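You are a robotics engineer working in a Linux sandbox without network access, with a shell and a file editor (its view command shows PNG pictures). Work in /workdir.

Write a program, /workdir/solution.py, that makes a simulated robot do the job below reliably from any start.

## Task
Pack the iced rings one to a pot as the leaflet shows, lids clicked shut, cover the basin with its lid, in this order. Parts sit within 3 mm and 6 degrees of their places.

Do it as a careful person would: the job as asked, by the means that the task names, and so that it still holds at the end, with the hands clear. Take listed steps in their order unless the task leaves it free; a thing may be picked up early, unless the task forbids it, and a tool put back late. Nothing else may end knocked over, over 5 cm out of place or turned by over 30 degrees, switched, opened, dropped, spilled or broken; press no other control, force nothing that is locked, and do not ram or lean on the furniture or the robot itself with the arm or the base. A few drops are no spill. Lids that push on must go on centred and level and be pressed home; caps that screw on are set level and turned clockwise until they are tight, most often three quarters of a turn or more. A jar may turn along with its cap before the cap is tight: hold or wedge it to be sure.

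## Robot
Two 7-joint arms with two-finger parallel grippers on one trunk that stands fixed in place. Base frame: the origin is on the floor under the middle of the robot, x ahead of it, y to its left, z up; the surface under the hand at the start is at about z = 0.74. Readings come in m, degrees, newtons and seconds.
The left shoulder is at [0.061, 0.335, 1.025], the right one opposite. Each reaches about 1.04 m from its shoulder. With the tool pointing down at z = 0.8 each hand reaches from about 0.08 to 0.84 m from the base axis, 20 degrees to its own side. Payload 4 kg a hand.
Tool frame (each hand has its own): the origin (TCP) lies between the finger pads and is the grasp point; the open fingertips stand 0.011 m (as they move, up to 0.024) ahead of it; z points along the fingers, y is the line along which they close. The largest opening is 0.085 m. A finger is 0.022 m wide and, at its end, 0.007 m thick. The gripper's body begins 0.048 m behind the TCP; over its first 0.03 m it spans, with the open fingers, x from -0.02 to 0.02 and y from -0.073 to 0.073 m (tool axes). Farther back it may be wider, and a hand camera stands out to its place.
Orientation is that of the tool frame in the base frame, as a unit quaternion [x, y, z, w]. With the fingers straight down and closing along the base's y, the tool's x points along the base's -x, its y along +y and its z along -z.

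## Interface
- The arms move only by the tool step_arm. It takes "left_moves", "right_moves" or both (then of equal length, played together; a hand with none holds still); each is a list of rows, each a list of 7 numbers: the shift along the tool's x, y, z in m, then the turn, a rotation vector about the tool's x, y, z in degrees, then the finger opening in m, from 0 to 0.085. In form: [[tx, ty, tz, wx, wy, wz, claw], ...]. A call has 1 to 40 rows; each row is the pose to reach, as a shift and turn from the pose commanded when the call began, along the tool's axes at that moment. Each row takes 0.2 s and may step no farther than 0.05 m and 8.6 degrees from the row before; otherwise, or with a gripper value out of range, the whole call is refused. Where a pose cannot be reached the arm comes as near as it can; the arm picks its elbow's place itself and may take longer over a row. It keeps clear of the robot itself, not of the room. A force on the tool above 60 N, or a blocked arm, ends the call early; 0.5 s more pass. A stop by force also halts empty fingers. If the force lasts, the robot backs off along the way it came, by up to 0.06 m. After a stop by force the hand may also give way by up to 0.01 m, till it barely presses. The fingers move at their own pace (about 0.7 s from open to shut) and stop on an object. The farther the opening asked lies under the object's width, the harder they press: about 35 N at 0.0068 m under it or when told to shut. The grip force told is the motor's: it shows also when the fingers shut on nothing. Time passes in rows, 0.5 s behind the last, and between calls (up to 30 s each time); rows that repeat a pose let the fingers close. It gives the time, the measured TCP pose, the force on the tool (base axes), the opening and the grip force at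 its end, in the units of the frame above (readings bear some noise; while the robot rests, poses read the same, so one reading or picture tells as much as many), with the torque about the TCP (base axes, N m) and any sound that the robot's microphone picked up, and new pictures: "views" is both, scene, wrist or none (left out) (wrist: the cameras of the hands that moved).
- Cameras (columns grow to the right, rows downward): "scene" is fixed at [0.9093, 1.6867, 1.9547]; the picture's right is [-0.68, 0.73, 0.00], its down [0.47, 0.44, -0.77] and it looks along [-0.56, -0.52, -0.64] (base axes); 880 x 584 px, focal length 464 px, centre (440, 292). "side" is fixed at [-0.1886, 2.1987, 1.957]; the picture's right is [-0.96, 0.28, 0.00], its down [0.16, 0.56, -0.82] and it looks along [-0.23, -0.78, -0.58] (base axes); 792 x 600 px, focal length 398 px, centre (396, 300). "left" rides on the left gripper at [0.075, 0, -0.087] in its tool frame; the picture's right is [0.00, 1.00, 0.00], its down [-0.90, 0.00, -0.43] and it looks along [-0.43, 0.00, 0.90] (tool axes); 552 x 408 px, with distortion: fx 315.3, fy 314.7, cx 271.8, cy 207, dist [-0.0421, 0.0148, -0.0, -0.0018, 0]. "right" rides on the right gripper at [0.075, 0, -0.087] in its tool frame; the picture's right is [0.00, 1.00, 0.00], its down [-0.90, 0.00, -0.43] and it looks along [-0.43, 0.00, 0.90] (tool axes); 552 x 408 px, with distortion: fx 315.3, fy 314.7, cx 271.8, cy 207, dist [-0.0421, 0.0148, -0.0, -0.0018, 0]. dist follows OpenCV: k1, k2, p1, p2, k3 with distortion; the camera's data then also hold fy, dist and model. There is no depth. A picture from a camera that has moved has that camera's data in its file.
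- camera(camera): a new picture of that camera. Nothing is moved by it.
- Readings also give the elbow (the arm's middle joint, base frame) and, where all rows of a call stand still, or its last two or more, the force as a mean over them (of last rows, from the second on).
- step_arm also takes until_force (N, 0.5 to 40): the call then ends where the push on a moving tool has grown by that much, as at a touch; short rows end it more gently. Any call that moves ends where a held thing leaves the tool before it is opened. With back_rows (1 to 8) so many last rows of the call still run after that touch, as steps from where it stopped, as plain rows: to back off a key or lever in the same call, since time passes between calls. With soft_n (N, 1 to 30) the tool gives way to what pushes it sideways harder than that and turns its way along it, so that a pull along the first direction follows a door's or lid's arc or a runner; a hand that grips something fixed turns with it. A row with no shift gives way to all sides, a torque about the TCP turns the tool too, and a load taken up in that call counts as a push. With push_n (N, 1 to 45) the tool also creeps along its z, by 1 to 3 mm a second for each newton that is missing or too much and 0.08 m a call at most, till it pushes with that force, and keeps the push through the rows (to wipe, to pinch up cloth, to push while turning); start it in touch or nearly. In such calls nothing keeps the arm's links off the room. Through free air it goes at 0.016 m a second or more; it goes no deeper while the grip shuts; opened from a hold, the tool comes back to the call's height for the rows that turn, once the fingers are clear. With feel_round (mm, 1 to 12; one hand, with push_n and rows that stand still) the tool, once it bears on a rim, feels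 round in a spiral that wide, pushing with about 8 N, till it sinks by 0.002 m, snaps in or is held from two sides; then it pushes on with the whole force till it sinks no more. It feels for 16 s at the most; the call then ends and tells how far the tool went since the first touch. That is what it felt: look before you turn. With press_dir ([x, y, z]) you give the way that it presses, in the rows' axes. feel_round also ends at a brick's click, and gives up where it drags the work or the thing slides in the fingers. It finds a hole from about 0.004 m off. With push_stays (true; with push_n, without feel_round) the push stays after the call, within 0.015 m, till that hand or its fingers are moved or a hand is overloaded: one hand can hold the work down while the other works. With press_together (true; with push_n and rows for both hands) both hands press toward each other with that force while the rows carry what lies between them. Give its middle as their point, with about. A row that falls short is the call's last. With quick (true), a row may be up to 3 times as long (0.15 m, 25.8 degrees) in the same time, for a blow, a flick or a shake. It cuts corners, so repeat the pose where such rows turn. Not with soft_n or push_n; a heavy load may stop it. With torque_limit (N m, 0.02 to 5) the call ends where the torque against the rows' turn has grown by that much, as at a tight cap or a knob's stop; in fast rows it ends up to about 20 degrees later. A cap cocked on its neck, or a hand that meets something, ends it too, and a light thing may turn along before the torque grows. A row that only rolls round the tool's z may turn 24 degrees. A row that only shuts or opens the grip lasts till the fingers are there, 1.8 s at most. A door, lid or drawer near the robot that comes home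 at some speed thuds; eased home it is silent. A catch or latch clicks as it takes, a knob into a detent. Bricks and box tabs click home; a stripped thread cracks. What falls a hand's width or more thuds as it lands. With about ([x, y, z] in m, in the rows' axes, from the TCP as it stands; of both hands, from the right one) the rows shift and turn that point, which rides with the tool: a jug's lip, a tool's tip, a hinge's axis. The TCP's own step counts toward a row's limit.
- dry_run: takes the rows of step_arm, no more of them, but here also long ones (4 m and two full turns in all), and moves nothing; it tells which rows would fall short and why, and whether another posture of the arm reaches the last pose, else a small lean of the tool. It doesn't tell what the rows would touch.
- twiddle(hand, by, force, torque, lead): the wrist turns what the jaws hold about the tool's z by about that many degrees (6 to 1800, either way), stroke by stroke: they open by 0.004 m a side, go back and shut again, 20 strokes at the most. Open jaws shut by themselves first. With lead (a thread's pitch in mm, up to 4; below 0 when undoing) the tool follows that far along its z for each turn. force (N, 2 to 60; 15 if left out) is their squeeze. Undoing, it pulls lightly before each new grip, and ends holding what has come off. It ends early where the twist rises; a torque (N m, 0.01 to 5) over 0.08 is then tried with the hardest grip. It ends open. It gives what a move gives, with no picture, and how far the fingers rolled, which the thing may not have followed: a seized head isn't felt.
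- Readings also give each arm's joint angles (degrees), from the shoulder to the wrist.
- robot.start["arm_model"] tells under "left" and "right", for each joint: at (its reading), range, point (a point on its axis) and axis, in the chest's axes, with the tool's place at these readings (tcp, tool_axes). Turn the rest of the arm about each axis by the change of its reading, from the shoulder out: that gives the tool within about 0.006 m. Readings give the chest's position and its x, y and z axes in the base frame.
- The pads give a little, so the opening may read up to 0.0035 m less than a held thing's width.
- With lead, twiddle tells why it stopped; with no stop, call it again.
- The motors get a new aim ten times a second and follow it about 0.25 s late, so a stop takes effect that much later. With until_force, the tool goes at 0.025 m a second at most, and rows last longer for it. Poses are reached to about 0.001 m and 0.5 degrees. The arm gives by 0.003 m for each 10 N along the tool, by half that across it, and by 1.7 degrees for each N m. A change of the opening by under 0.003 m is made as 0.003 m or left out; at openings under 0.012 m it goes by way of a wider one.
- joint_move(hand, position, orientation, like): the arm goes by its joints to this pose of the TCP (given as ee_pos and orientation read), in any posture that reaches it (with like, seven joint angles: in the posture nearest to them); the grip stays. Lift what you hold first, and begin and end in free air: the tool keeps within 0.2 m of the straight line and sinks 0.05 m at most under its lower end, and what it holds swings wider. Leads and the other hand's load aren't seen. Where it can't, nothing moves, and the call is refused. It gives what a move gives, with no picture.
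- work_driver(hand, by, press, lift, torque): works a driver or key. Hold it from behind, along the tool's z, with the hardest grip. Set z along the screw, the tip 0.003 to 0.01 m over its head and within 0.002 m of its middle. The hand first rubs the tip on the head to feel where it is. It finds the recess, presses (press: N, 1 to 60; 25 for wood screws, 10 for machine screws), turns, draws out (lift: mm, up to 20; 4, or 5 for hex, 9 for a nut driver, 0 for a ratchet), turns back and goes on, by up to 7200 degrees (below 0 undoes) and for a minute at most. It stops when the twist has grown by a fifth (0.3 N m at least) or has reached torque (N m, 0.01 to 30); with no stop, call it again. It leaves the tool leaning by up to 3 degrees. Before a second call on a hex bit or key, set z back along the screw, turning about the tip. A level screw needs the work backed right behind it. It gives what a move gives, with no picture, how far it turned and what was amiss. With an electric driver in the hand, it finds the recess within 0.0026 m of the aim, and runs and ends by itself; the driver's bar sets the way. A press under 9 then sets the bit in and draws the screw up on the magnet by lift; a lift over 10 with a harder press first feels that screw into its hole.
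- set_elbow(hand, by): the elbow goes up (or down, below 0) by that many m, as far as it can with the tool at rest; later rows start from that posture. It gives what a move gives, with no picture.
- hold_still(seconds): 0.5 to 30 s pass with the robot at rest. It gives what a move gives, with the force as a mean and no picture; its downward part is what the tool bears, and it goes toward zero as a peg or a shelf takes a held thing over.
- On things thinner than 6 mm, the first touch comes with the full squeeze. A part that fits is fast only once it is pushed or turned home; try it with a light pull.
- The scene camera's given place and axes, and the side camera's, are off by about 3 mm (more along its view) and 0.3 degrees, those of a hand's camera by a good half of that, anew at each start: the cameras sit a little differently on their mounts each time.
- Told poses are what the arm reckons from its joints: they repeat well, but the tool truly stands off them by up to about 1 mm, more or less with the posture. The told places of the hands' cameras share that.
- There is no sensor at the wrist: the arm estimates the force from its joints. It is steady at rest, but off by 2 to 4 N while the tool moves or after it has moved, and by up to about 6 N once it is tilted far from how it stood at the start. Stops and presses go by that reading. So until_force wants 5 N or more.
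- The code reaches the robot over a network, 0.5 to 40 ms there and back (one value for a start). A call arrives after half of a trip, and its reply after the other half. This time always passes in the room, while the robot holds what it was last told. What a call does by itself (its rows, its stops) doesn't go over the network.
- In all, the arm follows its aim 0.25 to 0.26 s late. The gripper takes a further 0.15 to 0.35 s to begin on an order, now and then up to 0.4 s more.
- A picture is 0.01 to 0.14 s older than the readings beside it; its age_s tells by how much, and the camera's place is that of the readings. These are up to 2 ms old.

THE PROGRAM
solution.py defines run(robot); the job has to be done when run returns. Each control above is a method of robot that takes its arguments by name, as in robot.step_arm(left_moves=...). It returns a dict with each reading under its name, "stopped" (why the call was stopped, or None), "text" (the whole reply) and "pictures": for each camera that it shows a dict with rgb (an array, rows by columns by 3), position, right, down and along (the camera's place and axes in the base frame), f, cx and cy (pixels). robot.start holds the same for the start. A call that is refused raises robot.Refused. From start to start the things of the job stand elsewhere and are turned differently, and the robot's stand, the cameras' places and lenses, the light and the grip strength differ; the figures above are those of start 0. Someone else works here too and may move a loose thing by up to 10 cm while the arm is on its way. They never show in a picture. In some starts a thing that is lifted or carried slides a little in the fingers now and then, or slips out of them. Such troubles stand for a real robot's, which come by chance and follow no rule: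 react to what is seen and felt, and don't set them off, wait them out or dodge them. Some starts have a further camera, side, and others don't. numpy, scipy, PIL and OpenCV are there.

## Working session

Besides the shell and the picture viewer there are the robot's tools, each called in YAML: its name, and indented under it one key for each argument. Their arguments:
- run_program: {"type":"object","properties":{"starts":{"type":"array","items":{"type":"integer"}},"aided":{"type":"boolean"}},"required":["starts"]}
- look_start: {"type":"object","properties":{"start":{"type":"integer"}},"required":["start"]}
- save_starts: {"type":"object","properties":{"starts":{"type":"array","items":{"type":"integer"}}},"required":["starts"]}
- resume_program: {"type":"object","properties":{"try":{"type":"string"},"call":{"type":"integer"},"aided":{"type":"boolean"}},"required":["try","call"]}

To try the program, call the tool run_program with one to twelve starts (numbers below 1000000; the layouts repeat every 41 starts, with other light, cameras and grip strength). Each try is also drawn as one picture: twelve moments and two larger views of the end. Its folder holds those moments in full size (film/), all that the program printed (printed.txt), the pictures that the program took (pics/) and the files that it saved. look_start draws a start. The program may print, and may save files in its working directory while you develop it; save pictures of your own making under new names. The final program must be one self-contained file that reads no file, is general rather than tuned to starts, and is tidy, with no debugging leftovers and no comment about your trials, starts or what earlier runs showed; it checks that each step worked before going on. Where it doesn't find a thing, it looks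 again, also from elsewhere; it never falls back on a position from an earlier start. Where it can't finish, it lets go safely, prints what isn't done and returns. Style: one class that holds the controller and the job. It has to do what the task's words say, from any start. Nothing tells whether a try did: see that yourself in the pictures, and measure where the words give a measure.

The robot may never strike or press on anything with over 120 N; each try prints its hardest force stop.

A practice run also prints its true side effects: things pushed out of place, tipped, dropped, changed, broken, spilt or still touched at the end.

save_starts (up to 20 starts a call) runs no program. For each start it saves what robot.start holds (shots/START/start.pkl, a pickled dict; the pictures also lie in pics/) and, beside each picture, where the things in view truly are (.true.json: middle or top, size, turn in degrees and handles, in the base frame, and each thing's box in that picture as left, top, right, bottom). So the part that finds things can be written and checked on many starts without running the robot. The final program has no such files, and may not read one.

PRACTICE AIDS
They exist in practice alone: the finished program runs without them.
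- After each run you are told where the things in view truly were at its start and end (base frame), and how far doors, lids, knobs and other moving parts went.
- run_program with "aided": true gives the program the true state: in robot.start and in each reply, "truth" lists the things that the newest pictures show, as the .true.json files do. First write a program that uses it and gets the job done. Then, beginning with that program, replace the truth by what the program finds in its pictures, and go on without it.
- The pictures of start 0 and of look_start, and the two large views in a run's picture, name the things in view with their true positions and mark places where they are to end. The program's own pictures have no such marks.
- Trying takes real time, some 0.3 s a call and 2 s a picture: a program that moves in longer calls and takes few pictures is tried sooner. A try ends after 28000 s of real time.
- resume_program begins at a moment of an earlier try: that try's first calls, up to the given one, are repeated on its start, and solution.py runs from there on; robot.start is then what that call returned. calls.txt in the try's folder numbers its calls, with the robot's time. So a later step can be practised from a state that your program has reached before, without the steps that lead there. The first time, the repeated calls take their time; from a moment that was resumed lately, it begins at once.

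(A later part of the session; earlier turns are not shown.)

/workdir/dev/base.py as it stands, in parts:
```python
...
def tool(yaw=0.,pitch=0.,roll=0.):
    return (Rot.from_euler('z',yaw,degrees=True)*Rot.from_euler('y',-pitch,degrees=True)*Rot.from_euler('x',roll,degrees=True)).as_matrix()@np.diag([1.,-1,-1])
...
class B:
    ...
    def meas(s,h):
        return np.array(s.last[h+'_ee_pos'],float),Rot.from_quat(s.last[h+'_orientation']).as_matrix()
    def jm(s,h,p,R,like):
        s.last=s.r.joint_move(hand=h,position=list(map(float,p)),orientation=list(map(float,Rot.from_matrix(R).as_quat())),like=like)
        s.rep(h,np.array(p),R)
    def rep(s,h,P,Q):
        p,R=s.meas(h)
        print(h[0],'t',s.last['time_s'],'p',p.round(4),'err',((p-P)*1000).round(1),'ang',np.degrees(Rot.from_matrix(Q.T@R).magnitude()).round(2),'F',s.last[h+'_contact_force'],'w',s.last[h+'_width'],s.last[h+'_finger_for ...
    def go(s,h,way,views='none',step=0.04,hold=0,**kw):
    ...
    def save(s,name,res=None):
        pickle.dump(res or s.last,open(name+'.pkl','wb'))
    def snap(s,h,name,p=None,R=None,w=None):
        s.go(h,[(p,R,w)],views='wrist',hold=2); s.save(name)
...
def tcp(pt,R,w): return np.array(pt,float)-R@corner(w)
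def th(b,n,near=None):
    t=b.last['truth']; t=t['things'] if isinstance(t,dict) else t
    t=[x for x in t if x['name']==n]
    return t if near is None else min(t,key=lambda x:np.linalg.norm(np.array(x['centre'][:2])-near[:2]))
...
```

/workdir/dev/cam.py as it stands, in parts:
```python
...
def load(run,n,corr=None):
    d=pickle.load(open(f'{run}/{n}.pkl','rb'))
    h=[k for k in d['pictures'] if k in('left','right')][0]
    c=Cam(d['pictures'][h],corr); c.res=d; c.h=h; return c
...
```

View /workdir/v/a.png

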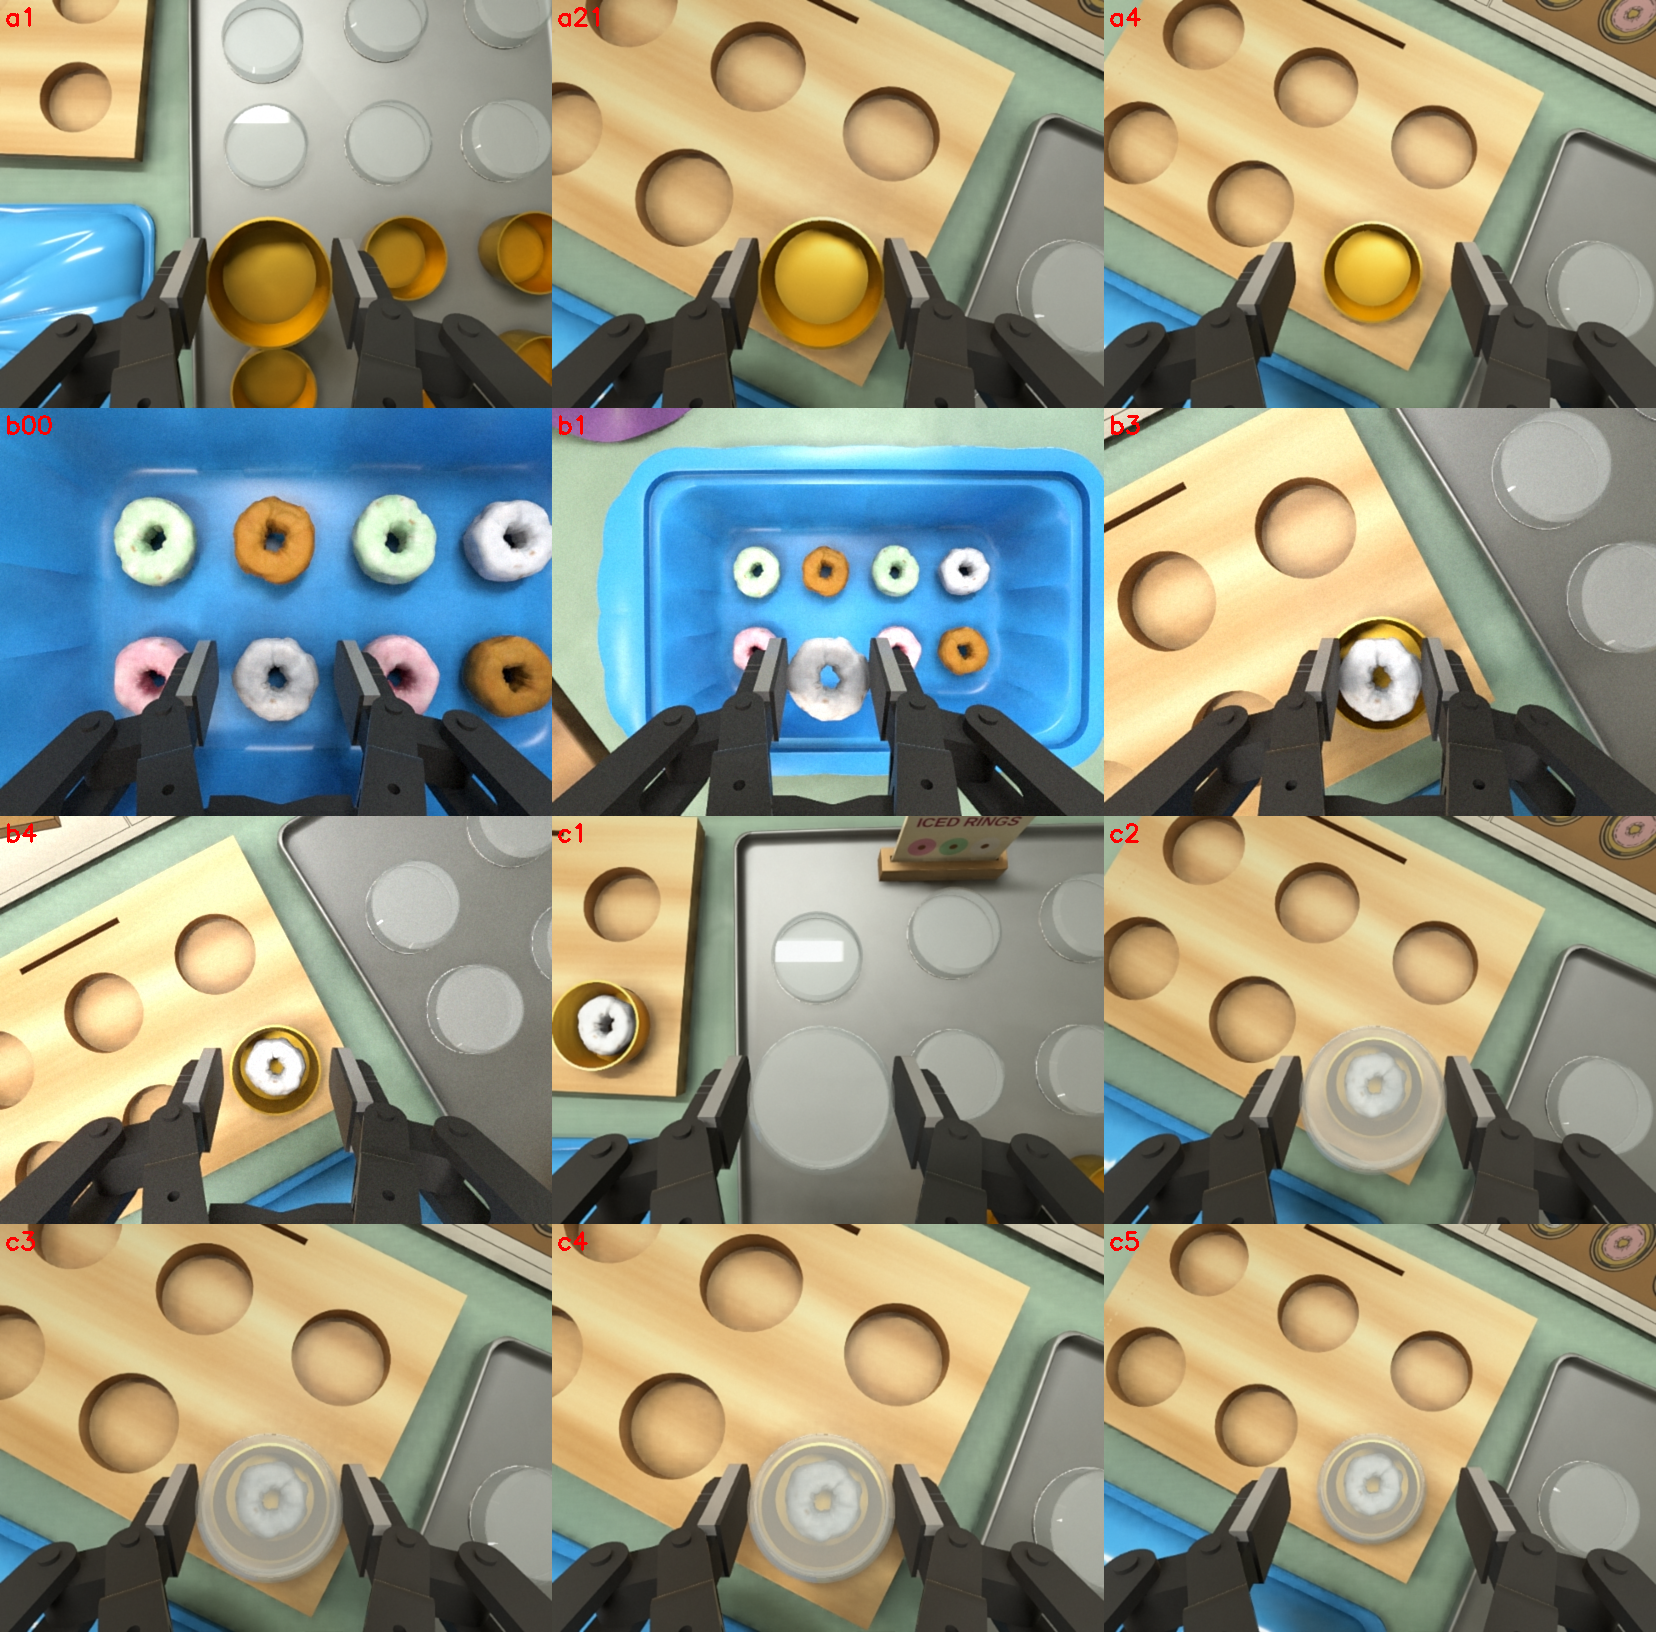

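```bash
cd /workdir; tail -5 runs/007_start0/calls.txt; cat > dev/e4.py <<'E'
def run(robot):
    b=B(robot); Z=np.array([0,0,1.])
    R=tool(25,30); q=np.array([.618,.004,.783])
    b.go('right',[(tcp(q,R,0)+.02*Z,R,0.0)],hold=4)
    b.go('right',[(tcp(q,R,0)+.004*Z,R,0.0)],hold=2,views='wrist'); b.save('d0')
    for k in range(14):
        b.go('right',[(b.meas('right')[0]-.002*Z,R,None,.001)],hold=2,views='wrist'); print(th(b,'pot lid',q))
        if b.last['right_contact_force'][2]>35: break
    print(b.last['text'])
    b.go('right',[(b.meas('right')[0]+.04*Z,R,None)],hold=2,views='wrist'); print(th(b,'pot lid',q),th(b,'biscuit pot',q),th(b,'iced ring',q)); b.save('d1')
E
cat dev/base.py dev/e4.py > solution.py
```

```text
37 81.9 s step_arm
38 83.4 s step_arm
39 84.9 s step_arm
40 87.5 s step_arm
41 88.8 s step_arm
```

resume_program:
  try: "runs/007_start0"
  call: 41
  aided: true

```text
start 0: the program ran to its end; ended at 114 s after 17 calls; force stops 0; side effects: none; picture: runs/008_start0/film.png
truly, at the start (base frame, m): filling board middle [0.67, 0.081, 0.748], turned -92.0 degrees; biscuit pot middle [0.424, -0.135, 0.756], turned -88.0 degrees; iced ring middle [0.552, 0.472, 0.75], turned 143.0 degrees; biscuit pot middle [0.427, -0.221, 0.756], turned -88.0 degrees; iced ring middle [0.663, 0.519, 0.75], turned -167.0 degrees; biscuit pot middle [0.43, -0.307, 0.756], turned -88.0 degrees; iced ring middle [0.584, 0.514, 0.75], turned -117.0 degrees; biscuit pot middle [0.503, -0.132, 0.756], turned -88.0 degrees; iced ring middle [0.569, 0.395, 0.75], turned -67.0 degrees; biscuit pot middle [0.506, -0.218, 0.756], turned -88.0 degrees; iced ring middle [0.615, 0.555, 0.75], turned -17.0 degrees; biscuit pot middle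 [0.509, -0.304, 0.756], turned -88.0 degrees; iced ring middle [0.6, 0.436, 0.75], turned 33.0 degrees; flavour sign middle [0.727, -0.211, 0.774], turned -88.0 degrees; pot lid middle [0.582, -0.13, 0.752], turned -88.0 degrees; pot lid middle [0.585, -0.216, 0.752], turned -88.0 degrees
truly, at the end (base frame, m): filling board middle [0.671, 0.082, 0.748], turned -92.0 degrees; biscuit pot middle [0.424, -0.135, 0.756], turned -88.0 degrees; iced ring middle [0.552, 0.471, 0.75], turned 143.0 degrees; biscuit pot middle [0.427, -0.221, 0.756], turned -88.0 degrees; iced ring middle [0.663, 0.519, 0.75], turned -167.0 degrees; biscuit pot middle [0.43, -0.307, 0.756], turned -88.0 degrees; iced ring middle [0.618, 0.003, 0.758], turned -106.0 degrees; biscuit pot middle [0.618, 0.003, 0.759], turned -65.0 degrees; iced ring middle [0.569, 0.395, 0.75], turned -67.0 degrees; biscuit pot middle [0.506, -0.218, 0.756], turned -88.0 degrees; iced ring middle [0.615, 0.556, 0.75], turned -17.0 degrees; biscuit pot middle [0.509, -0.304, 0.756], turned -88.0 degrees; iced ring middle [0.6, 0.436, 0.75], turned 33.0 degrees; flavour sign middle [0.727, -0.211, 0.774], turned -88.0 degrees; pot lid middle [0.618, 0.003, 0.774], turned -63.0 degrees; pot lid middle [0.585, -0.216, 0.752], turned -88.0 degrees
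1 0.807 ] err [0.1 0.4 1.9] ang 0.33 F [-6.6, -2.5, 21.4] w 0.0 24.7 q [ 30  46  -4  96  38  10 -43]  
{'name': 'pot lid', 'centre': [0.619, 0.004, 0.773], 'size': [0.059, 0.059, 0.016], 'yaw': -63.0, 'tilt': 1, 'foot_top_z': [0.765, 0.782]}
r t 109.5 p [0.6176 0.0041 0.807 ] err [0.3 0.  2. ] ang 0.12 F [-8.4, -2.9, 24.1] w 0.0 25.6 q [ 30  46  -5  96  38  11 -42]  
{'name': 'pot lid', 'centre': [0.619, 0.004, 0.773], 'size': [0.059, 0.059, 0.016], 'yaw': -63.0, 'tilt': 1, 'foot_top_z': [0.765, 0.782]}
r t 111.1 p [0.6176 0.0042 0.8069] err [0.  0.1 1.9] ang 0.15 F [-9.0, -4.0, 26.9] w 0.0 24.3 q [ 30  46  -4  96  38  11 -42]  
{'name': 'pot lid', 'centre': [0.619, 0.004, 0.773], 'size': [0.059, 0.059, 0.016], 'yaw': -64.0, 'tilt': 1, 'foot_top_z': [0.765, 0.782]}
r t 112.6 p [0.6178 0.0047 0.807 ] err [0.2 0.5 2.1] ang 0.31 F [-10.1, -4.6, 29.7] w 0.0 24.7 q [ 30  46  -4  96  38  11 -42]  
{'name': 'pot lid', 'centre': [0.619, 0.005, 0.773], 'size': [0.059, 0.059, 0.016], 'yaw': -64.0, 'tilt': 1, 'foot_top_z': [0.765, 0.782]}
time_s: 112.6
left_ee_pos: [0.5026, 0.4501, 0.9498]
left_orientation: [0.985, -0.005, 0.174, 0.001]
left_contact_force: [-3.6, 0.1, -0.4]
left_mean force: [-3.65, 0.1, -0.44]
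left_wrist_torque: [0.05, -0.41, -0.02]
left_width: 0.0851
left_finger_force: 0.1
left_joint angles: [-7.2, 15.0, 15.8, 112.9, -20.0, 35.6, 37.0]
left_elbow: [0.1689, 0.3488, 1.4311]
right_ee_pos: [0.6178, 0.0047, 0.807]
right_orientation: [0.942, 0.209, 0.255, -0.057]
right_contact_force: [-10.1, -4.6, 29.7]
right_mean force: [-10.09, -4.65, 29.72]
right_wrist_torque: [-0.21, -0.39, -0.11]
right_width: 0.0
right_finger_force: 24.7
right_joint angles: [30.1, 45.7, -4.1, 95.8, 37.6, 10.6, -42.5]
right_elbow: [0.3231, -0.184, 1.3189]
right joints allow a turn about the tool's z of: [230.0, -250.0]
chest position: [-0.0006, -0.0001, 1.0246]
chest axes: [[1.0, 0.0, 0.0008], [0.0, 1.0, 0.0001], [-0.0008, -0.0001, 1.0]]
r t 113.9 p [0.6164 0.0034 0.8252] err [ -1.4  -1.3 -21.8] ang 1.29 F [-1.7, 0.9, -1.7] w 0.0 28.0 q [ 27  44  -9  94  36  16 -40]  
{'name': 'pot lid', 'centre': [0.618, 0.003, 0.774], 'size': [0.059, 0.059, 0.016], 'yaw': -63.0, 'tilt': 0, 'foot_top_z': [0.766, 0.782]} {'name': 'biscuit pot', 'centre': [0.618, 0.003, 0.759], 'size': [0.053, 0.052, 0.025], 'yaw': -65.0, 'tilt': 0, 'foot_top_z': [0.747, 0.772]} {'name': 'iced ring', 'centre': [0.618, 0.003, 0.758], 'size': [0.037, 0.037, 0.015], 'yaw': -106.0, 'tilt': 0, 'foot_top_z': [0.751, 0.766]}
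```

```bash
cd /workdir; sed -e "s/'size': \[[^]]*\], //g" -e "s/'name': //g" runs/008_start0/printed.txt | cut -c1-330 | head -24; grep -n -i "sound\|click" runs/007_start0/printed.txt runs/008_start0/printed.txt | cut -c1-300; grep stopped runs/007_start0/printed.txt
```

```text
r t 90.3 p [0.6166 0.0028 0.8289] err [ 0.6 -0.3  0.1] ang 0.32 F [-1.8, 1.3, -0.8] w 0.0 28.3 q [ 28  43  -8  95  37  15 -41]  
r t 91.4 p [0.6158 0.0032 0.8127] err [-0.2  0.1 -0.1] ang 0.5 F [-1.3, 1.0, -1.5] w 0.0 28.4 q [ 29  45  -5  96  38  11 -42]  
r t 92.9 p [0.6163 0.0039 0.8103] err [ 0.5  0.7 -0.4] ang 0.36 F [-1.9, 1.2, -1.1] w 0.0 28.3 q [ 30  45  -4  96  38  11 -43]  
{'pot lid', 'centre': [0.618, 0.004, 0.775], 'yaw': -63.0, 'tilt': 0, 'foot_top_z': [0.767, 0.783]}
r t 94.4 p [0.6161 0.0035 0.809 ] err [-0.2 -0.4  0.7] ang 0.37 F [-2.0, 2.3, 0.4] w 0.0 24.5 q [ 30  45  -5  96  38  12 -42]  
{'pot lid', 'centre': [0.618, 0.004, 0.775], 'yaw': -63.0, 'tilt': 0, 'foot_top_z': [0.767, 0.783]}
r t 95.9 p [0.6161 0.0033 0.8088] err [ 0.  -0.2  1.8] ang 0.47 F [-2.0, 1.6, 2.5] w 0.0 25.4 q [ 29  45  -5  96  38  11 -42]  
{'pot lid', 'centre': [0.618, 0.004, 0.775], 'yaw': -63.0, 'tilt': 0, 'foot_top_z': [0.767, 0.783]}
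r t 97.4 p [0.6164 0.0036 0.8086] err [0.3 0.3 1.8] ang 0.37 F [-2.8, 0.9, 5.6] w 0.0 24.6 q [ 30  45  -4  96  38  11 -43]  
{'pot lid', 'centre': [0.619, 0.004, 0.775], 'yaw': -63.0, 'tilt': 0, 'foot_top_z': [0.767, 0.783]}
r t 98.9 p [0.6166 0.0033 0.8085] err [ 0.2 -0.3  1.9] ang 0.4 F [-2.7, 1.1, 7.6] w 0.0 24.7 q [ 30  45  -4  96  38  11 -43]  
{'pot lid', 'centre': [0.619, 0.004, 0.775], 'yaw': -63.0, 'tilt': 0, 'foot_top_z': [0.766, 0.783]}
r t 100.5 p [0.6167 0.0035 0.8084] err [0.1 0.2 1.9] ang 0.27 F [-3.5, 0.6, 10.2] w 0.0 24.7 q [ 30  45  -5  96  38  11 -42]  
{'pot lid', 'centre': [0.619, 0.004, 0.775], 'yaw': -63.0, 'tilt': 1, 'foot_top_z': [0.766, 0.783]}
r t 102.0 p [0.6168 0.0036 0.8083] err [0.1 0.1 1.9] ang 0.37 F [-4.0, 0.4, 11.4] w 0.0 24.8 q [ 30  45  -4  96  38  11 -42]  
{'pot lid', 'centre': [0.619, 0.004, 0.774], 'yaw': -63.0, 'tilt': 1, 'foot_top_z': [0.766, 0.783]}
r t 103.5 p [0.6169 0.004  0.8082] err [0.1 0.4 1.9] ang 0.37 F [-5.3, -0.7, 14.9] w 0.0 25.4 q [ 30  46  -4  96  38  12 -43]  
{'pot lid', 'centre': [0.619, 0.004, 0.774], 'yaw': -63.0, 'tilt': 1, 'foot_top_z': [0.766, 0.783]}
r t 105.0 p [0.6172 0.0041 0.8077] err [0.3 0.1 1.5] ang 0.3 F [-5.9, -1.4, 17.0] w 0.0 25.0 q [ 30  46  -5  96  38  12 -42]  
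{'pot lid', 'centre': [0.619, 0.004, 0.774], 'yaw': -63.0, 'tilt': 2, 'foot_top_z': [0.765, 0.783]}
r t 106.5 p [0.6172 0.0037 0.8071] err [ 0.  -0.4  1.4] ang 0.36 F [-7.5, -2.4, 19.1] w 0.0 24.4 q [ 29  46  -5  96  38  11 -42]  ['heard: snap']
{'pot lid', 'centre': [0.619, 0.004, 0.773], 'yaw': -63.0, 'tilt': 1, 'foot_top_z': [0.765, 0.782]}
r t 108.0 p [0.6173 0.0041 0.807 ] err [0.1 0.4 1.9] ang 0.33 F [-6.6, -2.5, 21.4] w 0.0 24.7 q [ 30  46  -4  96  38  10 -43]  
{'pot lid', 'centre': [0.619, 0.004, 0.773], 'yaw': -63.0, 'tilt': 1, 'foot_top_z': [0.765, 0.782]}
r t 31.0 p [0.6175 0.003  0.7863] err [0.9 0.5 5.1] ang 0.33 F [-1.9, 1.3, -1.1] w 0.0512 7.5 q [ 32  48   0  97  34   7 -40] stopped in row 8 (right hand): the force on the tool changed by as much as was asked; the commanded pose now lies on the row's line, as far along as the tool got ["stopped in row 8 (right hand): the force on the tool changed by as much as was asked; the commanded pose now lies on the row's line, as far along as the tool got"]
```

```bash
cd /workdir; ls dev runs; python3 - <<'E'
import pickle
d=pickle.load(open('runs/008_start0/d1.pkl','rb')); print([k for k in d])
E
cat dev/base.py | tail -32
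```

```text
dev:
base.py
cam.py
corr_r0.npy
e1.py
e2.py
e3.py
e4.py
grid.py
kin.py
m1.py
m2.py
m3.py
m4.py
m5.py
m6.py
sheet.py

runs:
002_start1
004_start0
005_start0
006_start0
007_start0
008_start0
['stopped', 'text', 'time_s', 'left_ee_pos', 'left_orientation', 'left_contact_force', 'left_mean force', 'left_wrist_torque', 'left_width', 'left_finger_force', 'left_joint angles', 'left_elbow', 'right_ee_pos', 'right_orientation', 'right_contact_force', 'right_mean force', 'right_wrist_torque', 'right_width', 'right_finger_force', 'right_joint angles', 'right_elbow', "right joints allow a turn about the tool's z of", 'chest position', 'chest axes', 'truth', 'pictures']
        p,R=s.meas(h); w=s.w[h]; pts=[]
        for (q,Q,ww,*st) in way:
            q=p if q is None else np.array(q,float); Q=R if Q is None else Q; ww=w if ww is None else ww
            rv=Rot.from_matrix(R.T@Q).as_rotvec()
            n=max(1,int(np.ceil(max(np.linalg.norm(q-p)/(st[0] if st else step),np.degrees(np.linalg.norm(rv))/7.5))))
            for i in range(1,n+1): pts.append((p+(q-p)*i/n,R@Rot.from_rotvec(rv*i/n).as_matrix(),ww))
            p,R,w=q,Q,ww
        pts+=[pts[-1]]*hold
        while pts:
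            ch,pts=pts[:40],pts[40:]
            p0,R0=s.meas(h)
            rows=[[*map(float,R0.T@(p-p0)),*map(float,Rot.from_matrix(R0.T@R).as_rotvec(degrees=True)),float(w)] for p,R,w in ch]
            s.last=s.r.step_arm(**{h+'_moves':rows},views=views if not pts else 'none',**kw)
            s.w[h]=ch[-1][2]
            if s.last['stopped']: break
        s.rep(h,*ch[-1][:2])
        return s.last
    def save(s,name,res=None):
        pickle.dump(res or s.last,open(name+'.pkl','wb'))
    def snap(s,h,name,p=None,R=None,w=None):
        s.go(h,[(p,R,w)],views='wrist',hold=2); s.save(name)
def ahead(w):
    s=(w/2-0.007)/0.055; return 0.011+0.055*(np.sqrt(1-s*s)-0.766)
def corner(w): return np.array([-0.011,0,ahead(w)])
def tcp(pt,R,w): return np.array(pt,float)-R@corner(w)
def th(b,n,near=None):
    t=b.last['truth']; t=t['things'] if isinstance(t,dict) else t
    t=[x for x in t if x['name']==n]
    return t if near is None else min(t,key=lambda x:np.linalg.norm(np.array(x['centre'][:2])-near[:2]))
def well(b,i,j):
    t=th(b,'filling board')[0]; a=np.radians(t['yaw']+90); x=(-.05,.03)[i]; y=.08*j
    return np.array(t['centre'][:2])+[np.cos(a)*x-np.sin(a)*y,np.sin(a)*x+np.cos(a)*y]
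```

```bash
cd /workdir; cat > dev/e5.py <<'E'
def run(robot):
    b=B(robot); Z=np.array([0,0,1.]); h='right'
    b.jm('right',[0.5,-0.2,0.95],tool(0,30),[0,15,0,100,0,55,0])
    R=tool(10,45); b.go(h,[([.7,-.1,.9],R,None)],hold=3)
    cmd=np.array([.7,-.1,.9])
    def rel(d,hold,n=1):
        nonlocal cmd
        rows=[[*map(float,R.T@d*(i+1)/n),0,0,0,.085] for i in range(n)]; rows+=[rows[-1]]*hold
        p0=b.meas(h)[0]; b.last=robot.step_arm(right_moves=rows); cmd=cmd+d; p,Q=b.meas(h)
        print('d',(d*1000).round(1),'moved',((p-p0)*1000).round(1),'err',((p-cmd)*1000).round(1),'rot',Rot.from_matrix(Q@R.T).as_rotvec(degrees=True).round(2),b.last['right_contact_force'])
    rng=np.random.default_rng(0)
    for s in(.0003,.0006,.001,.003,.01):
        for k in range(5): 
            d=rng.normal(size=3); rel(d/np.linalg.norm(d)*s,2)
    for k in range(4): rel(np.zeros(3),3)
    print('closed loop')
    for k in range(4):
        tgt=cmd+rng.normal(size=3)*.01; rel(tgt-cmd,2)
        for j in range(3):
            rel(tgt-b.meas(h)[0],1); print('    off',((b.meas(h)[0]-tgt)*1000).round(1))
    print('descents')
    for k in range(5): rel(-.005*Z,0,5)
    b.last=robot.set_elbow(hand=h,by=0.2); print(b.last['text'])
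    print(robot.dry_run(right_moves=[[0,0,.05,0,0,0,.085],[0,0,.3,0,0,0,.085]])['text'])
    d=robot.dry_run(right_moves=[[0,0,.05,0,0,0,.085]]); print(d)
    d=robot.camera(camera='right'); print({k:v for k,v in d.items() if k!='pictures'})
    # press on the table with closed fingers
    R=tool(10,40); q=np.array([.64,-.10,.744])
    q=np.array([.70,.04,.757])
    b.go(h,[(tcp(q,R,0)+.1*Z,R,0.0)],hold=4)
    b.snap(h,'p0',tcp(q,R,0)+.1*Z,R)
    t=th(b,'filling board')[0]; print(t); q[:2]=np.array(t['centre'][:2])+[-.01,-.04]
    b.go(h,[(tcp(q,R,0)+.006*Z,R,0.0)],hold=2)
    b.go(h,[(tcp(q,R,0)-.01*Z,R,0.0,.002)],until_force=5)
    for kw in(dict(push_n=25,press_dir=list(map(float,R.T@-Z))),dict(push_n=25,press_dir=list(map(float,R.T@-Z)),soft_n=2)):
        try:
            b.last=robot.step_arm(right_moves=[[0,0,0,0,0,0,0.]]*12,**kw); b.rep(h,tcp(q,R,0),R)
            b.last=robot.step_arm(right_moves=[[0,0,0,0,0,0,0.]]*2); b.rep(h,tcp(q,R,0),R)
            b.last=robot.step_arm(right_moves=[[*map(float,R.T@Z*.03),0,0,0,0.]]*3); b.rep(h,tcp(q,R,0),R)
            b.go(h,[(tcp(q,R,0)+.006*Z,R,0.0)],hold=2)
            b.go(h,[(tcp(q,R,0)-.01*Z,R,0.0,.002)],until_force=5)
        except robot.Refused as e: print('refused',e)
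    b.go(h,[(tcp(q,R,0)-.03*Z,R,0.0,.003)],until_force=25)
    b.last=robot.step_arm(right_moves=[[0,0,0,0,0,0,0.]]*2); b.rep(h,tcp(q,R,0),R)
    b.last=robot.step_arm(right_moves=[[*map(float,R.T@Z*.03),0,0,0,0.]]*3); b.rep(h,tcp(q,R,0),R)
E
cat dev/base.py dev/e5.py > solution.py
```

```text
(no output)
```

run_program:
  starts: [0]
  aided: true

```text
start 0: the program ran to its end; ended at 96 s after 73 calls; force stops 0; side effects: none; picture: runs/009_start0/film.png
truly, at the start (base frame, m): filling board middle [0.67, 0.081, 0.748], turned -92.0 degrees; biscuit pot middle [0.424, -0.135, 0.756], turned -88.0 degrees; iced ring middle [0.552, 0.472, 0.75], turned 143.0 degrees; biscuit pot middle [0.427, -0.221, 0.756], turned -88.0 degrees; iced ring middle [0.663, 0.519, 0.75], turned -167.0 degrees; biscuit pot middle [0.43, -0.307, 0.756], turned -88.0 degrees; iced ring middle [0.584, 0.514, 0.75], turned -117.0 degrees; biscuit pot middle [0.503, -0.132, 0.756], turned -88.0 degrees; iced ring middle [0.569, 0.395, 0.75], turned -67.0 degrees; biscuit pot middle [0.506, -0.218, 0.756], turned -88.0 degrees; iced ring middle [0.615, 0.555, 0.75], turned -17.0 degrees; biscuit pot middle [0.509, -0.304, 0.756], turned -88.0 degrees; iced ring middle [0.6, 0.436, 0.75], turned 33.0 degrees; flavour sign middle [0.727, -0.211, 0.774], turned -88.0 degrees; pot lid middle [0.582, -0.13, 0.752], turned -88.0 degrees; pot lid middle [0.585, -0.216, 0.752], turned -88.0 degrees
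truly, at the end (base frame, m): filling board middle [0.667, 0.078, 0.748], turned -93.0 degrees; biscuit pot middle [0.424, -0.135, 0.756], turned -88.0 degrees; iced ring middle [0.552, 0.472, 0.75], turned 143.0 degrees; biscuit pot middle [0.427, -0.221, 0.756], turned -88.0 degrees; iced ring middle [0.663, 0.519, 0.75], turned -167.0 degrees; biscuit pot middle [0.43, -0.307, 0.756], turned -88.0 degrees; iced ring middle [0.584, 0.514, 0.75], turned -117.0 degrees; biscuit pot middle [0.503, -0.132, 0.756], turned -88.0 degrees; iced ring middle [0.569, 0.395, 0.75], turned -67.0 degrees; biscuit pot middle [0.506, -0.218, 0.756], turned -88.0 degrees; iced ring middle [0.615, 0.555, 0.75], turned -17.0 degrees; biscuit pot middle [0.509, -0.304, 0.756], turned -88.0 degrees; iced ring middle [0.6, 0.436, 0.75], turned 33.0 degrees; flavour sign middle [0.727, -0.211, 0.774], turned -88.0 degrees; pot lid middle [0.585, -0.216, 0.752], turned -88.0 degrees; pot lid middle [0.588, -0.302, 0.752], turned -88.0 degrees
0.782 ] err [ 2.2  1.9 -0. ] ang 1.47 F [-9.5, -3.0, 24.8] w 0.0 25.1 q [ 57  57  28  92 -30  -1  -8]  
r t 81.3 p [0.6536 0.0393 0.7915] err [ 0.1 -0.5  9.5] ang 0.17 F [-1.7, 1.0, -0.2] w 0.0 25.7 q [ 58  55  30  92 -29   3  -8]  
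r t 82.4 p [0.6529 0.0398 0.7884] err [-0.6 -0.   0.4] ang 0.39 F [-1.5, 0.7, -0.4] w 0.0 25.6 q [ 57  55  29  92 -29   2  -8]  
r t 84.2 p [0.6534 0.04   0.7823] err [-0.1  0.2 10.3] ang 0.29 F [-2.0, 0.5, -0.3] w 0.0 25.3 q [ 57  56  29  92 -29   2  -8] stopped in row 6 (right hand): the force on the tool changed by as much as was asked; the commanded pose now lies on the row's line, as far along as the tool got ["stopped in row 6 (right hand): the force on the tool changed by as much as was asked; the commanded pose now lies on the row's line, as far along as the tool got"]
r t 87.1 p [0.6552 0.0413 0.7817] err [ 1.7  1.5 -0.3] ang 1.95 F [-3.4, -1.3, 24.8] w 0.0 25.4 q [ 57  56  28  93 -30  -2  -8]  
r t 88.0 p [0.6552 0.0413 0.7817] err [ 1.7  1.5 -0.3] ang 1.86 F [-3.3, -1.4, 24.9] w 0.0 25.0 q [ 57  56  28  93 -30  -2  -8]  
r t 89.1 p [0.6494 0.0367 0.7895] err [-4.1 -3.1  7.5] ang 0.13 F [-0.7, 0.3, -2.4] w 0.0 26.2 q [ 58  55  29  93 -29   2  -8]  
r t 90.2 p [0.6534 0.0402 0.7882] err [-0.1  0.4  0.2] ang 0.13 F [-1.8, 0.2, -1.5] w 0.0 26.0 q [ 58  56  30  92 -29   3  -8]  
r t 92.1 p [0.6537 0.0401 0.7821] err [ 0.2  0.3 10.1] ang 0.61 F [-1.1, 0.6, -0.7] w 0.0 25.1 q [ 57  56  29  92 -29   1  -8] stopped in row 7 (right hand): the force on the tool changed by as much as was asked; the commanded pose now lies on the row's line, as far along as the tool got ["stopped in row 7 (right hand): the force on the tool changed by as much as was asked; the commanded pose now lies on the row's line, as far along as the tool got"]
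r t 94.4 p [0.6567 0.0421 0.782 ] err [ 3.2  2.3 30. ] ang 1.13 F [-2.2, 0.9, -0.4] w 0.0 25.8 q [ 57  56  28  92 -29   0  -8] stopped in row 9 (right hand): the force on the tool changed by as much as was asked; the commanded pose now lies on the row's line, as far along as the tool got ["stopped in row 9 (right hand): the force on the tool changed by as much as was asked; the commanded pose now lies on the row's line, as far along as the tool got"]
r t 95.3 p [0.6567 0.042  0.7821] err [3.2 2.2 0.1] ang 1.12 F [-1.7, 1.1, -1.2] w 0.0 26.3 q [ 57  56  28  92 -29   0  -8]  
r t 96.4 p [0.6567 0.0415 0.8118] err [ 3.2  1.7 29.8] ang 1.18 F [-2.3, 1.8, -0.1] w 0.0 26.1 q [ 58  54  31  92 -29   3  -8]
```

```bash
cd /workdir; d=$(ls -d runs/*_start0 | tail -1); cut -c1-420 $d/printed.txt | grep -v "^left_\|^chest"
```

```text
r t 9.5 p [ 0.5002 -0.1999  0.9498] err [ 0.2  0.1 -0.2] ang 0.41 F [-0.8, 1.2, 0.0] w 0.0851 0.2 q [ 41  12  20 122  20  20 -40]  
r t 11.8 p [ 0.7004 -0.101   0.9017] err [ 0.4 -1.   1.7] ang 0.4 F [-2.2, 0.8, -1.4] w 0.0851 0.0 q [ 38  39  21 102  22  -3 -39]  
d [ 0.1 -0.1  0.3] moved [-0.1 -0.1 -0.1] err [ 0.2 -1.   1.3] rot [ 0.17 -0.34 -0.13] [-2.2, 0.8, -1.3]
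d [ 0.  -0.2  0.2] moved [0.1 0.  0.1] err [ 0.3 -0.8  1.2] rot [ 0.17 -0.34 -0.13] [-2.2, 0.9, -1.4]
d [ 0.2  0.2 -0.1] moved [-0.1  0.  -0.1] err [-0.  -1.   1.3] rot [ 0.17 -0.34 -0.13] [-2.3, 0.8, -1.3]
d [-0.3 -0.1  0. ] moved [0.  0.  0.1] err [ 0.2 -0.8  1.4] rot [ 0.17 -0.34 -0.13] [-2.2, 0.8, -1.2]
d [-0.3 -0.  -0.1] moved [0. 0. 0.] err [ 0.5 -0.8  1.5] rot [ 0.17 -0.34 -0.13] [-2.3, 0.8, -1.3]
d [-0.5 -0.3 -0.2] moved [-0.7 -0.3  0. ] err [ 0.3 -0.8  1.7] rot [ 0.17 -0.34 -0.13] [-2.3, 1.3, -0.8]
d [ 0.2  0.6 -0.1] moved [0.7 0.5 0. ] err [ 0.7 -0.8  1.8] rot [ 0.17 -0.34 -0.13] [-2.2, 1.4, -0.6]
d [ 0.5 -0.3  0.1] moved [-0.1  0.   0. ] err [ 0.1 -0.6  1.6] rot [ 0.17 -0.34 -0.13] [-2.3, 1.4, -0.7]
d [ 0.5  0.  -0.4] moved [ 0.8 -0.7 -1. ] err [ 0.5 -1.3  1. ] rot [ 0.17 -0.34 -0.13] [-2.3, 1.6, -0.9]
d [-0.5 -0.3  0.1] moved [0.  0.  0.1] err [ 1. -1.  1.] rot [ 0.17 -0.34 -0.13] [-2.3, 1.6, -0.9]
d [-1.  -0.2 -0.2] moved [-1.7  0.   0.1] err [ 0.2 -0.8  1.2] rot [ 0.17 -0.34 -0.13] [-1.4, 1.5, -0.7]
d [0.8 0.3 0.5] moved [1.1 0.7 1.1] err [ 0.6 -0.5  1.8] rot [ 0.17 -0.34 -0.13] [-1.5, 1.3, -1.0]
d [-0.6 -0.1  0.8] moved [-0.8 -0.4  0.3] err [ 0.4 -0.7  1.4] rot [ 0.17 -0.34 -0.13] [-1.2, 1.2, -1.1]
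d [ 0.6 -0.5  0.6] moved [ 0.9 -1.1  1.2] err [ 0.7 -1.3  1.9] rot [ 0.17 -0.34 -0.13] [-1.2, 1.7, -1.6]
d [0.9 0.5 0.2] moved [ 0.3  0.8 -0.3] err [ 0.1 -1.   1.5] rot [ 0.17 -0.34 -0.13] [-1.7, 1.5, -1.2]
d [-0.4  1.8  2.4] moved [0.  1.9 2.6] err [ 0.5 -0.9  1.7] rot [ 0.17 -0.34 -0.13] [-1.7, 1.5, -1.7]
d [2.4 1.7 0.5] moved [2.1 1.5 0. ] err [ 0.2 -1.1  1.2] rot [ 0.17 -0.34 -0.13] [-2.3, 1.4, -1.8]
d [-2.6 -0.   1.4] moved [-2.2  0.1  2.3] err [ 0.7 -1.   2.1] rot [ 0.17 -0.34 -0.13] [-1.4, 1.7, -0.9]
d [-2.7  0.8  0.9] moved [-3.3  0.9  0.6] err [ 0.1 -1.   1.8] rot [ 0.17 -0.34 -0.13] [-1.0, 1.1, -1.1]
d [ 1.4 -2.3 -1.3] moved [ 1.8 -3.  -1.2] err [ 0.5 -1.6  1.9] rot [ 0.17 -0.34 -0.13] [-1.1, 1.4, -0.6]
d [-2.  -5.5  8.1] moved [-2.2 -5.   7.9] err [ 0.4 -1.2  1.6] rot [ 0.16 -0.3  -0.14] [-0.7, 0.4, 0.0]
d [-7.6  5.1 -4. ] moved [-7.7  5.1 -3.3] err [ 0.3 -1.1  2.3] rot [ 0.16 -0.3  -0.14] [-1.3, 0.6, -0.2]
d [7.3 6.1 2.9] moved [7.2 6.5 2.8] err [ 0.2 -0.8  2.2] rot [ 0.27 -0.33 -0.09] [-1.8, 0.0, -0.7]
d [-9.5  0.2  3. ] moved [-9.6  0.1  2.2] err [ 0.1 -0.9  1.4] rot [ 0.27 -0.33 -0.09] [-0.9, 1.8, -0.8]
d [ 4.6 -2.8  8.4] moved [ 4.9 -2.6  8.5] err [ 0.4 -0.6  1.5] rot [ 0.16 -0.3  -0.14] [-1.5, 1.3, -0.9]
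d [0. 0. 0.] moved [0. 0. 0.] err [ 0.4 -0.6  1.5] rot [ 0.22 -0.23  0.02] [-1.4, 1.1, -1.0]
d [0. 0. 0.] moved [0. 0. 0.] err [ 0.4 -0.6  1.5] rot [ 0.22 -0.23  0.02] [-1.5, 1.2, -1.1]
d [0. 0. 0.] moved [0. 0. 0.] err [ 0.4 -0.6  1.5] rot [ 0.22 -0.23  0.02] [-1.5, 1.2, -1.1]
d [0. 0. 0.] moved [0. 0. 0.] err [ 0.4 -0.6  1.5] rot [ 0.22 -0.23  0.02] [-1.5, 1.3, -1.0]
closed loop
d [-13.2  -6.6   9.4] moved [-13.1  -6.7   9.3] err [ 0.5 -0.7  1.5] rot [ 0.15 -0.19 -0.14] [-1.3, 0.7, -0.5]
d [-0.5  0.7 -1.5] moved [-0.9  0.8 -0.9] err [ 0.1 -0.7  2.1] rot [ 0.23 -0.33  0.02] [-1.2, 0.0, -1.0]
    off [-0.4  0.1  0.6]
d [ 0.4 -0.1 -0.6] moved [ 0.8 -1.1 -1.2] err [ 0.5 -1.7  1.5] rot [ 0.15 -0.19 -0.14] [-1.7, 0.3, -0.7]
    off [ 0.4 -1.  -0.6]
d [-0.4  1.   0.6] moved [0.  1.8 0.9] err [ 0.8 -0.9  1.7] rot [ 0.17 -0.34 -0.13] [-1.8, 0.5, -1.6]
    off [0.4 0.8 0.3]
d [ 0.5 20.   1.9] moved [ 0.  20.   1.5] err [ 0.4 -1.   1.4] rot [ 0.17 -0.34 -0.13] [-1.6, 0.5, -0.2]
d [-0.4  1.  -1.4] moved [-0.7  0.8 -1. ] err [ 0.  -1.1  1.7] rot [ 0.17 -0.34 -0.13] [-1.3, 0.4, 0.0]
    off [-0.3 -0.2  0.4]
d [ 0.3  0.2 -0.4] moved [0.6 0.7 0. ] err [ 0.3 -0.6  2.1] rot [ 0.17 -0.34 -0.13] [-1.5, 0.6, -0.2]
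    off [0.3 0.5 0.4]
d [-0.3 -0.5 -0.4] moved [-0.7 -0.6 -1.1] err [-0.2 -0.6  1.3] rot [ 0.17 -0.34 -0.13] [-1.8, 1.1, 0.1]
    off [-0.4 -0.1 -0.7]
d [ -6.3  -3.8 -10.9] moved [ -5.7  -4.2 -11.2] err [ 0.5 -1.   1. ] rot [ 0.17 -0.34 -0.13] [-1.8, 0.7, -0.1]
d [-0.5  1.  -1. ] moved [ 0.1  1.4 -1. ] err [ 1.  -0.7  1. ] rot [ 0.17 -0.34 -0.13] [-1.9, 0.8, -0.2]
    off [0.6 0.4 0. ]
d [-0.6 -0.4 -0. ] moved [-0.9 -0.6  0.1] err [ 0.7 -0.9  1.1] rot [ 0.17 -0.34 -0.13] [-1.8, 1.1, -0.5]
    off [-0.3 -0.2  0.1]
d [ 0.3  0.2 -0.1] moved [ 0.   0.  -0.1] err [ 0.4 -1.2  1.1] rot [ 0.17 -0.34 -0.13] [-1.8, 1.1, -0.5]
    off [-0.3 -0.2  0. ]
d [-12.8   6.3   5.8] moved [-12.5   6.6   6. ] err [ 0.6 -0.9  1.3] rot [ 0.17 -0.34 -0.13] [-2.1, 0.4, -0.9]
d [-0.6  0.9 -1.3] moved [-0.7  0.9 -1.1] err [ 0.6 -0.8  1.6] rot [ 0.17 -0.34 -0.13] [-1.7, 0.0, -0.3]
    off [-0.1  0.   0.2]
d [ 0.1 -0.  -0.2] moved [0.  0.  0.1] err [ 0.5 -0.8  1.9] rot [ 0.17 -0.34 -0.13] [-1.8, 0.0, -0.4]
    off [-0.1  0.   0.3]
d [ 0.1 -0.  -0.3] moved [ 0.2 -0.3 -1.3] err [ 0.7 -1.   0.9] rot [ 0.17 -0.34 -0.13] [-1.7, -0.1, -0.2]
    off [ 0.1 -0.3 -1. ]
descents
d [-0. -0. -5.] moved [-0.1  0.5 -4.4] err [ 0.6 -0.5  1.5] rot [ 0.17 -0.34 -0.13] [-2.3, 0.2, -0.3]
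d [-0. -0. -5.] moved [-0.1  0.  -5. ] err [ 0.5 -0.5  1.5] rot [ 0.17 -0.34 -0.13] [-1.9, -0.1, 0.2]
d [-0. -0. -5.] moved [ 0.1 -0.2 -4.7] err [ 0.6 -0.7  1.8] rot [ 0.17 -0.34 -0.13] [-1.3, 1.1, -0.3]
d [-0. -0. -5.] moved [-0.1 -0.2 -5.2] err [ 0.5 -0.9  1.6] rot [ 0.17 -0.34 -0.13] [-0.9, 1.6, -0.1]
d [-0. -0. -5.] moved [ 0.2  0.  -4.9] err [ 0.7 -0.9  1.7] rot [ 0.17 -0.34 -0.13] [-1.5, 1.9, 0.6]
time_s: 69.8
right_ee_pos: [0.6584, -0.0765, 0.9007]
right_orientation: [0.92, 0.079, 0.383, -0.034]
right_contact_force: [-1.3, 1.9, 0.0]
right_wrist_torque: [0.01, -0.28, -0.24]
right_width: 0.0851
right_finger_force: 0.1
right_joint angles: [45.0, 36.9, 23.2, 107.2, -16.4, -5.1, -4.8]
right_elbow: [0.244, -0.154, 1.3601]
right hand out of reach, approached as far as the arm can: row 1
every row is in reach
{'stopped': None, 'text': 'every row is in reach', 'every row is in reach': '', 'truth': [{'name': 'filling board', 'centre': [0.67, 0.081, 0.748], 'size': [0.25, 0.184, 0.017], 'yaw': -92.0, 'tilt': 0, 'foot_top_z': [0.74, 0.757]}, {'name': 'biscuit pot', 'centre': [0.424, -0.135, 0.756], 'size': [0.053, 0.052, 0.025], 'yaw': -88.0, 'tilt': 0, 'foot_top_z': [0.744, 0.769]}, {'name': 'iced ring', 'centre': [0.552, 0.
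{'stopped': None, 'text': 'taken', 'taken': '', 'truth': [{'name': 'filling board', 'centre': [0.67, 0.081, 0.748], 'size': [0.25, 0.184, 0.017], 'yaw': -92.0, 'tilt': 0, 'foot_top_z': [0.74, 0.757]}, {'name': 'biscuit pot', 'centre': [0.424, -0.135, 0.756], 'size': [0.053, 0.052, 0.025], 'yaw': -88.0, 'tilt': 0, 'foot_top_z': [0.744, 0.769]}, {'name': 'iced ring', 'centre': [0.552, 0.472, 0.75], 'size': [0.037, 0.03
r t 71.9 p [0.6936 0.0394 0.8809] err [ 0.1  0.6 -1.1] ang 0.35 F [-1.9, 0.2, -1.3] w 0.0 25.9 q [ 58  51  37  83 -27  18  -8]  
r t 73.0 p [0.6938 0.0387 0.8829] err [ 0.3 -0.1  0.9] ang 0.28 F [-1.5, 1.0, -1.3] w 0.0 26.2 q [ 57  50  37  83 -27  18  -8]  
{'name': 'filling board', 'centre': [0.67, 0.081, 0.748], 'size': [0.25, 0.184, 0.017], 'yaw': -92.0, 'tilt': 0, 'foot_top_z': [0.74, 0.757]}
r t 74.5 p [0.6537 0.0396 0.7873] err [ 0.2 -0.2 -0.7] ang 0.17 F [-1.1, 1.3, -1.0] w 0.0 25.7 q [ 58  56  30  92 -30   2  -8]  
r t 76.4 p [0.6535 0.0402 0.7824] err [ 0.   0.4 10.4] ang 0.17 F [-1.2, 0.8, -0.3] w 0.0 26.0 q [ 58  56  29  92 -30   2  -8] stopped in row 7 (right hand): the force on the tool changed by as much as was asked; the commanded pose now lies on the row's line, as far along as the tool got ["stopped in row 7 (right hand): the force on the tool changed by as much as was asked; the commanded pose now lies on the row's li
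r t 79.3 p [0.6557 0.0417 0.782 ] err [ 2.2  1.9 -0. ] ang 1.47 F [-9.5, -2.9, 24.9] w 0.0 25.4 q [ 57  57  28  92 -30  -1  -8]  
r t 80.2 p [0.6557 0.0417 0.782 ] err [ 2.2  1.9 -0. ] ang 1.47 F [-9.5, -3.0, 24.8] w 0.0 25.1 q [ 57  57  28  92 -30  -1  -8]  
r t 81.3 p [0.6536 0.0393 0.7915] err [ 0.1 -0.5  9.5] ang 0.17 F [-1.7, 1.0, -0.2] w 0.0 25.7 q [ 58  55  30  92 -29   3  -8]  
r t 82.4 p [0.6529 0.0398 0.7884] err [-0.6 -0.   0.4] ang 0.39 F [-1.5, 0.7, -0.4] w 0.0 25.6 q [ 57  55  29  92 -29   2  -8]  
r t 84.2 p [0.6534 0.04   0.7823] err [-0.1  0.2 10.3] ang 0.29 F [-2.0, 0.5, -0.3] w 0.0 25.3 q [ 57  56  29  92 -29   2  -8] stopped in row 6 (right hand): the force on the tool changed by as much as was asked; the commanded pose now lies on the row's line, as far along as the tool got ["stopped in row 6 (right hand): the force on the tool changed by as much as was asked; the commanded pose now lies on the row's li
r t 87.1 p [0.6552 0.0413 0.7817] err [ 1.7  1.5 -0.3] ang 1.95 F [-3.4, -1.3, 24.8] w 0.0 25.4 q [ 57  56  28  93 -30  -2  -8]  
r t 88.0 p [0.6552 0.0413 0.7817] err [ 1.7  1.5 -0.3] ang 1.86 F [-3.3, -1.4, 24.9] w 0.0 25.0 q [ 57  56  28  93 -30  -2  -8]  
r t 89.1 p [0.6494 0.0367 0.7895] err [-4.1 -3.1  7.5] ang 0.13 F [-0.7, 0.3, -2.4] w 0.0 26.2 q [ 58  55  29  93 -29   2  -8]  
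r t 90.2 p [0.6534 0.0402 0.7882] err [-0.1  0.4  0.2] ang 0.13 F [-1.8, 0.2, -1.5] w 0.0 26.0 q [ 58  56  30  92 -29   3  -8]  
r t 92.1 p [0.6537 0.0401 0.7821] err [ 0.2  0.3 10.1] ang 0.61 F [-1.1, 0.6, -0.7] w 0.0 25.1 q [ 57  56  29  92 -29   1  -8] stopped in row 7 (right hand): the force on the tool changed by as much as was asked; the commanded pose now lies on the row's line, as far along as the tool got ["stopped in row 7 (right hand): the force on the tool changed by as much as was asked; the commanded pose now lies on the row's li
r t 94.4 p [0.6567 0.0421 0.782 ] err [ 3.2  2.3 30. ] ang 1.13 F [-2.2, 0.9, -0.4] w 0.0 25.8 q [ 57  56  28  92 -29   0  -8] stopped in row 9 (right hand): the force on the tool changed by as much as was asked; the commanded pose now lies on the row's line, as far along as the tool got ["stopped in row 9 (right hand): the force on the tool changed by as much as was asked; the commanded pose now lies on the row's li
r t 95.3 p [0.6567 0.042  0.7821] err [3.2 2.2 0.1] ang 1.12 F [-1.7, 1.1, -1.2] w 0.0 26.3 q [ 57  56  28  92 -29   0  -8]  
r t 96.4 p [0.6567 0.0415 0.8118] err [ 3.2  1.7 29.8] ang 1.18 F [-2.3, 1.8, -0.1] w 0.0 26.1 q [ 58  54  31  92 -29   3  -8]  
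```

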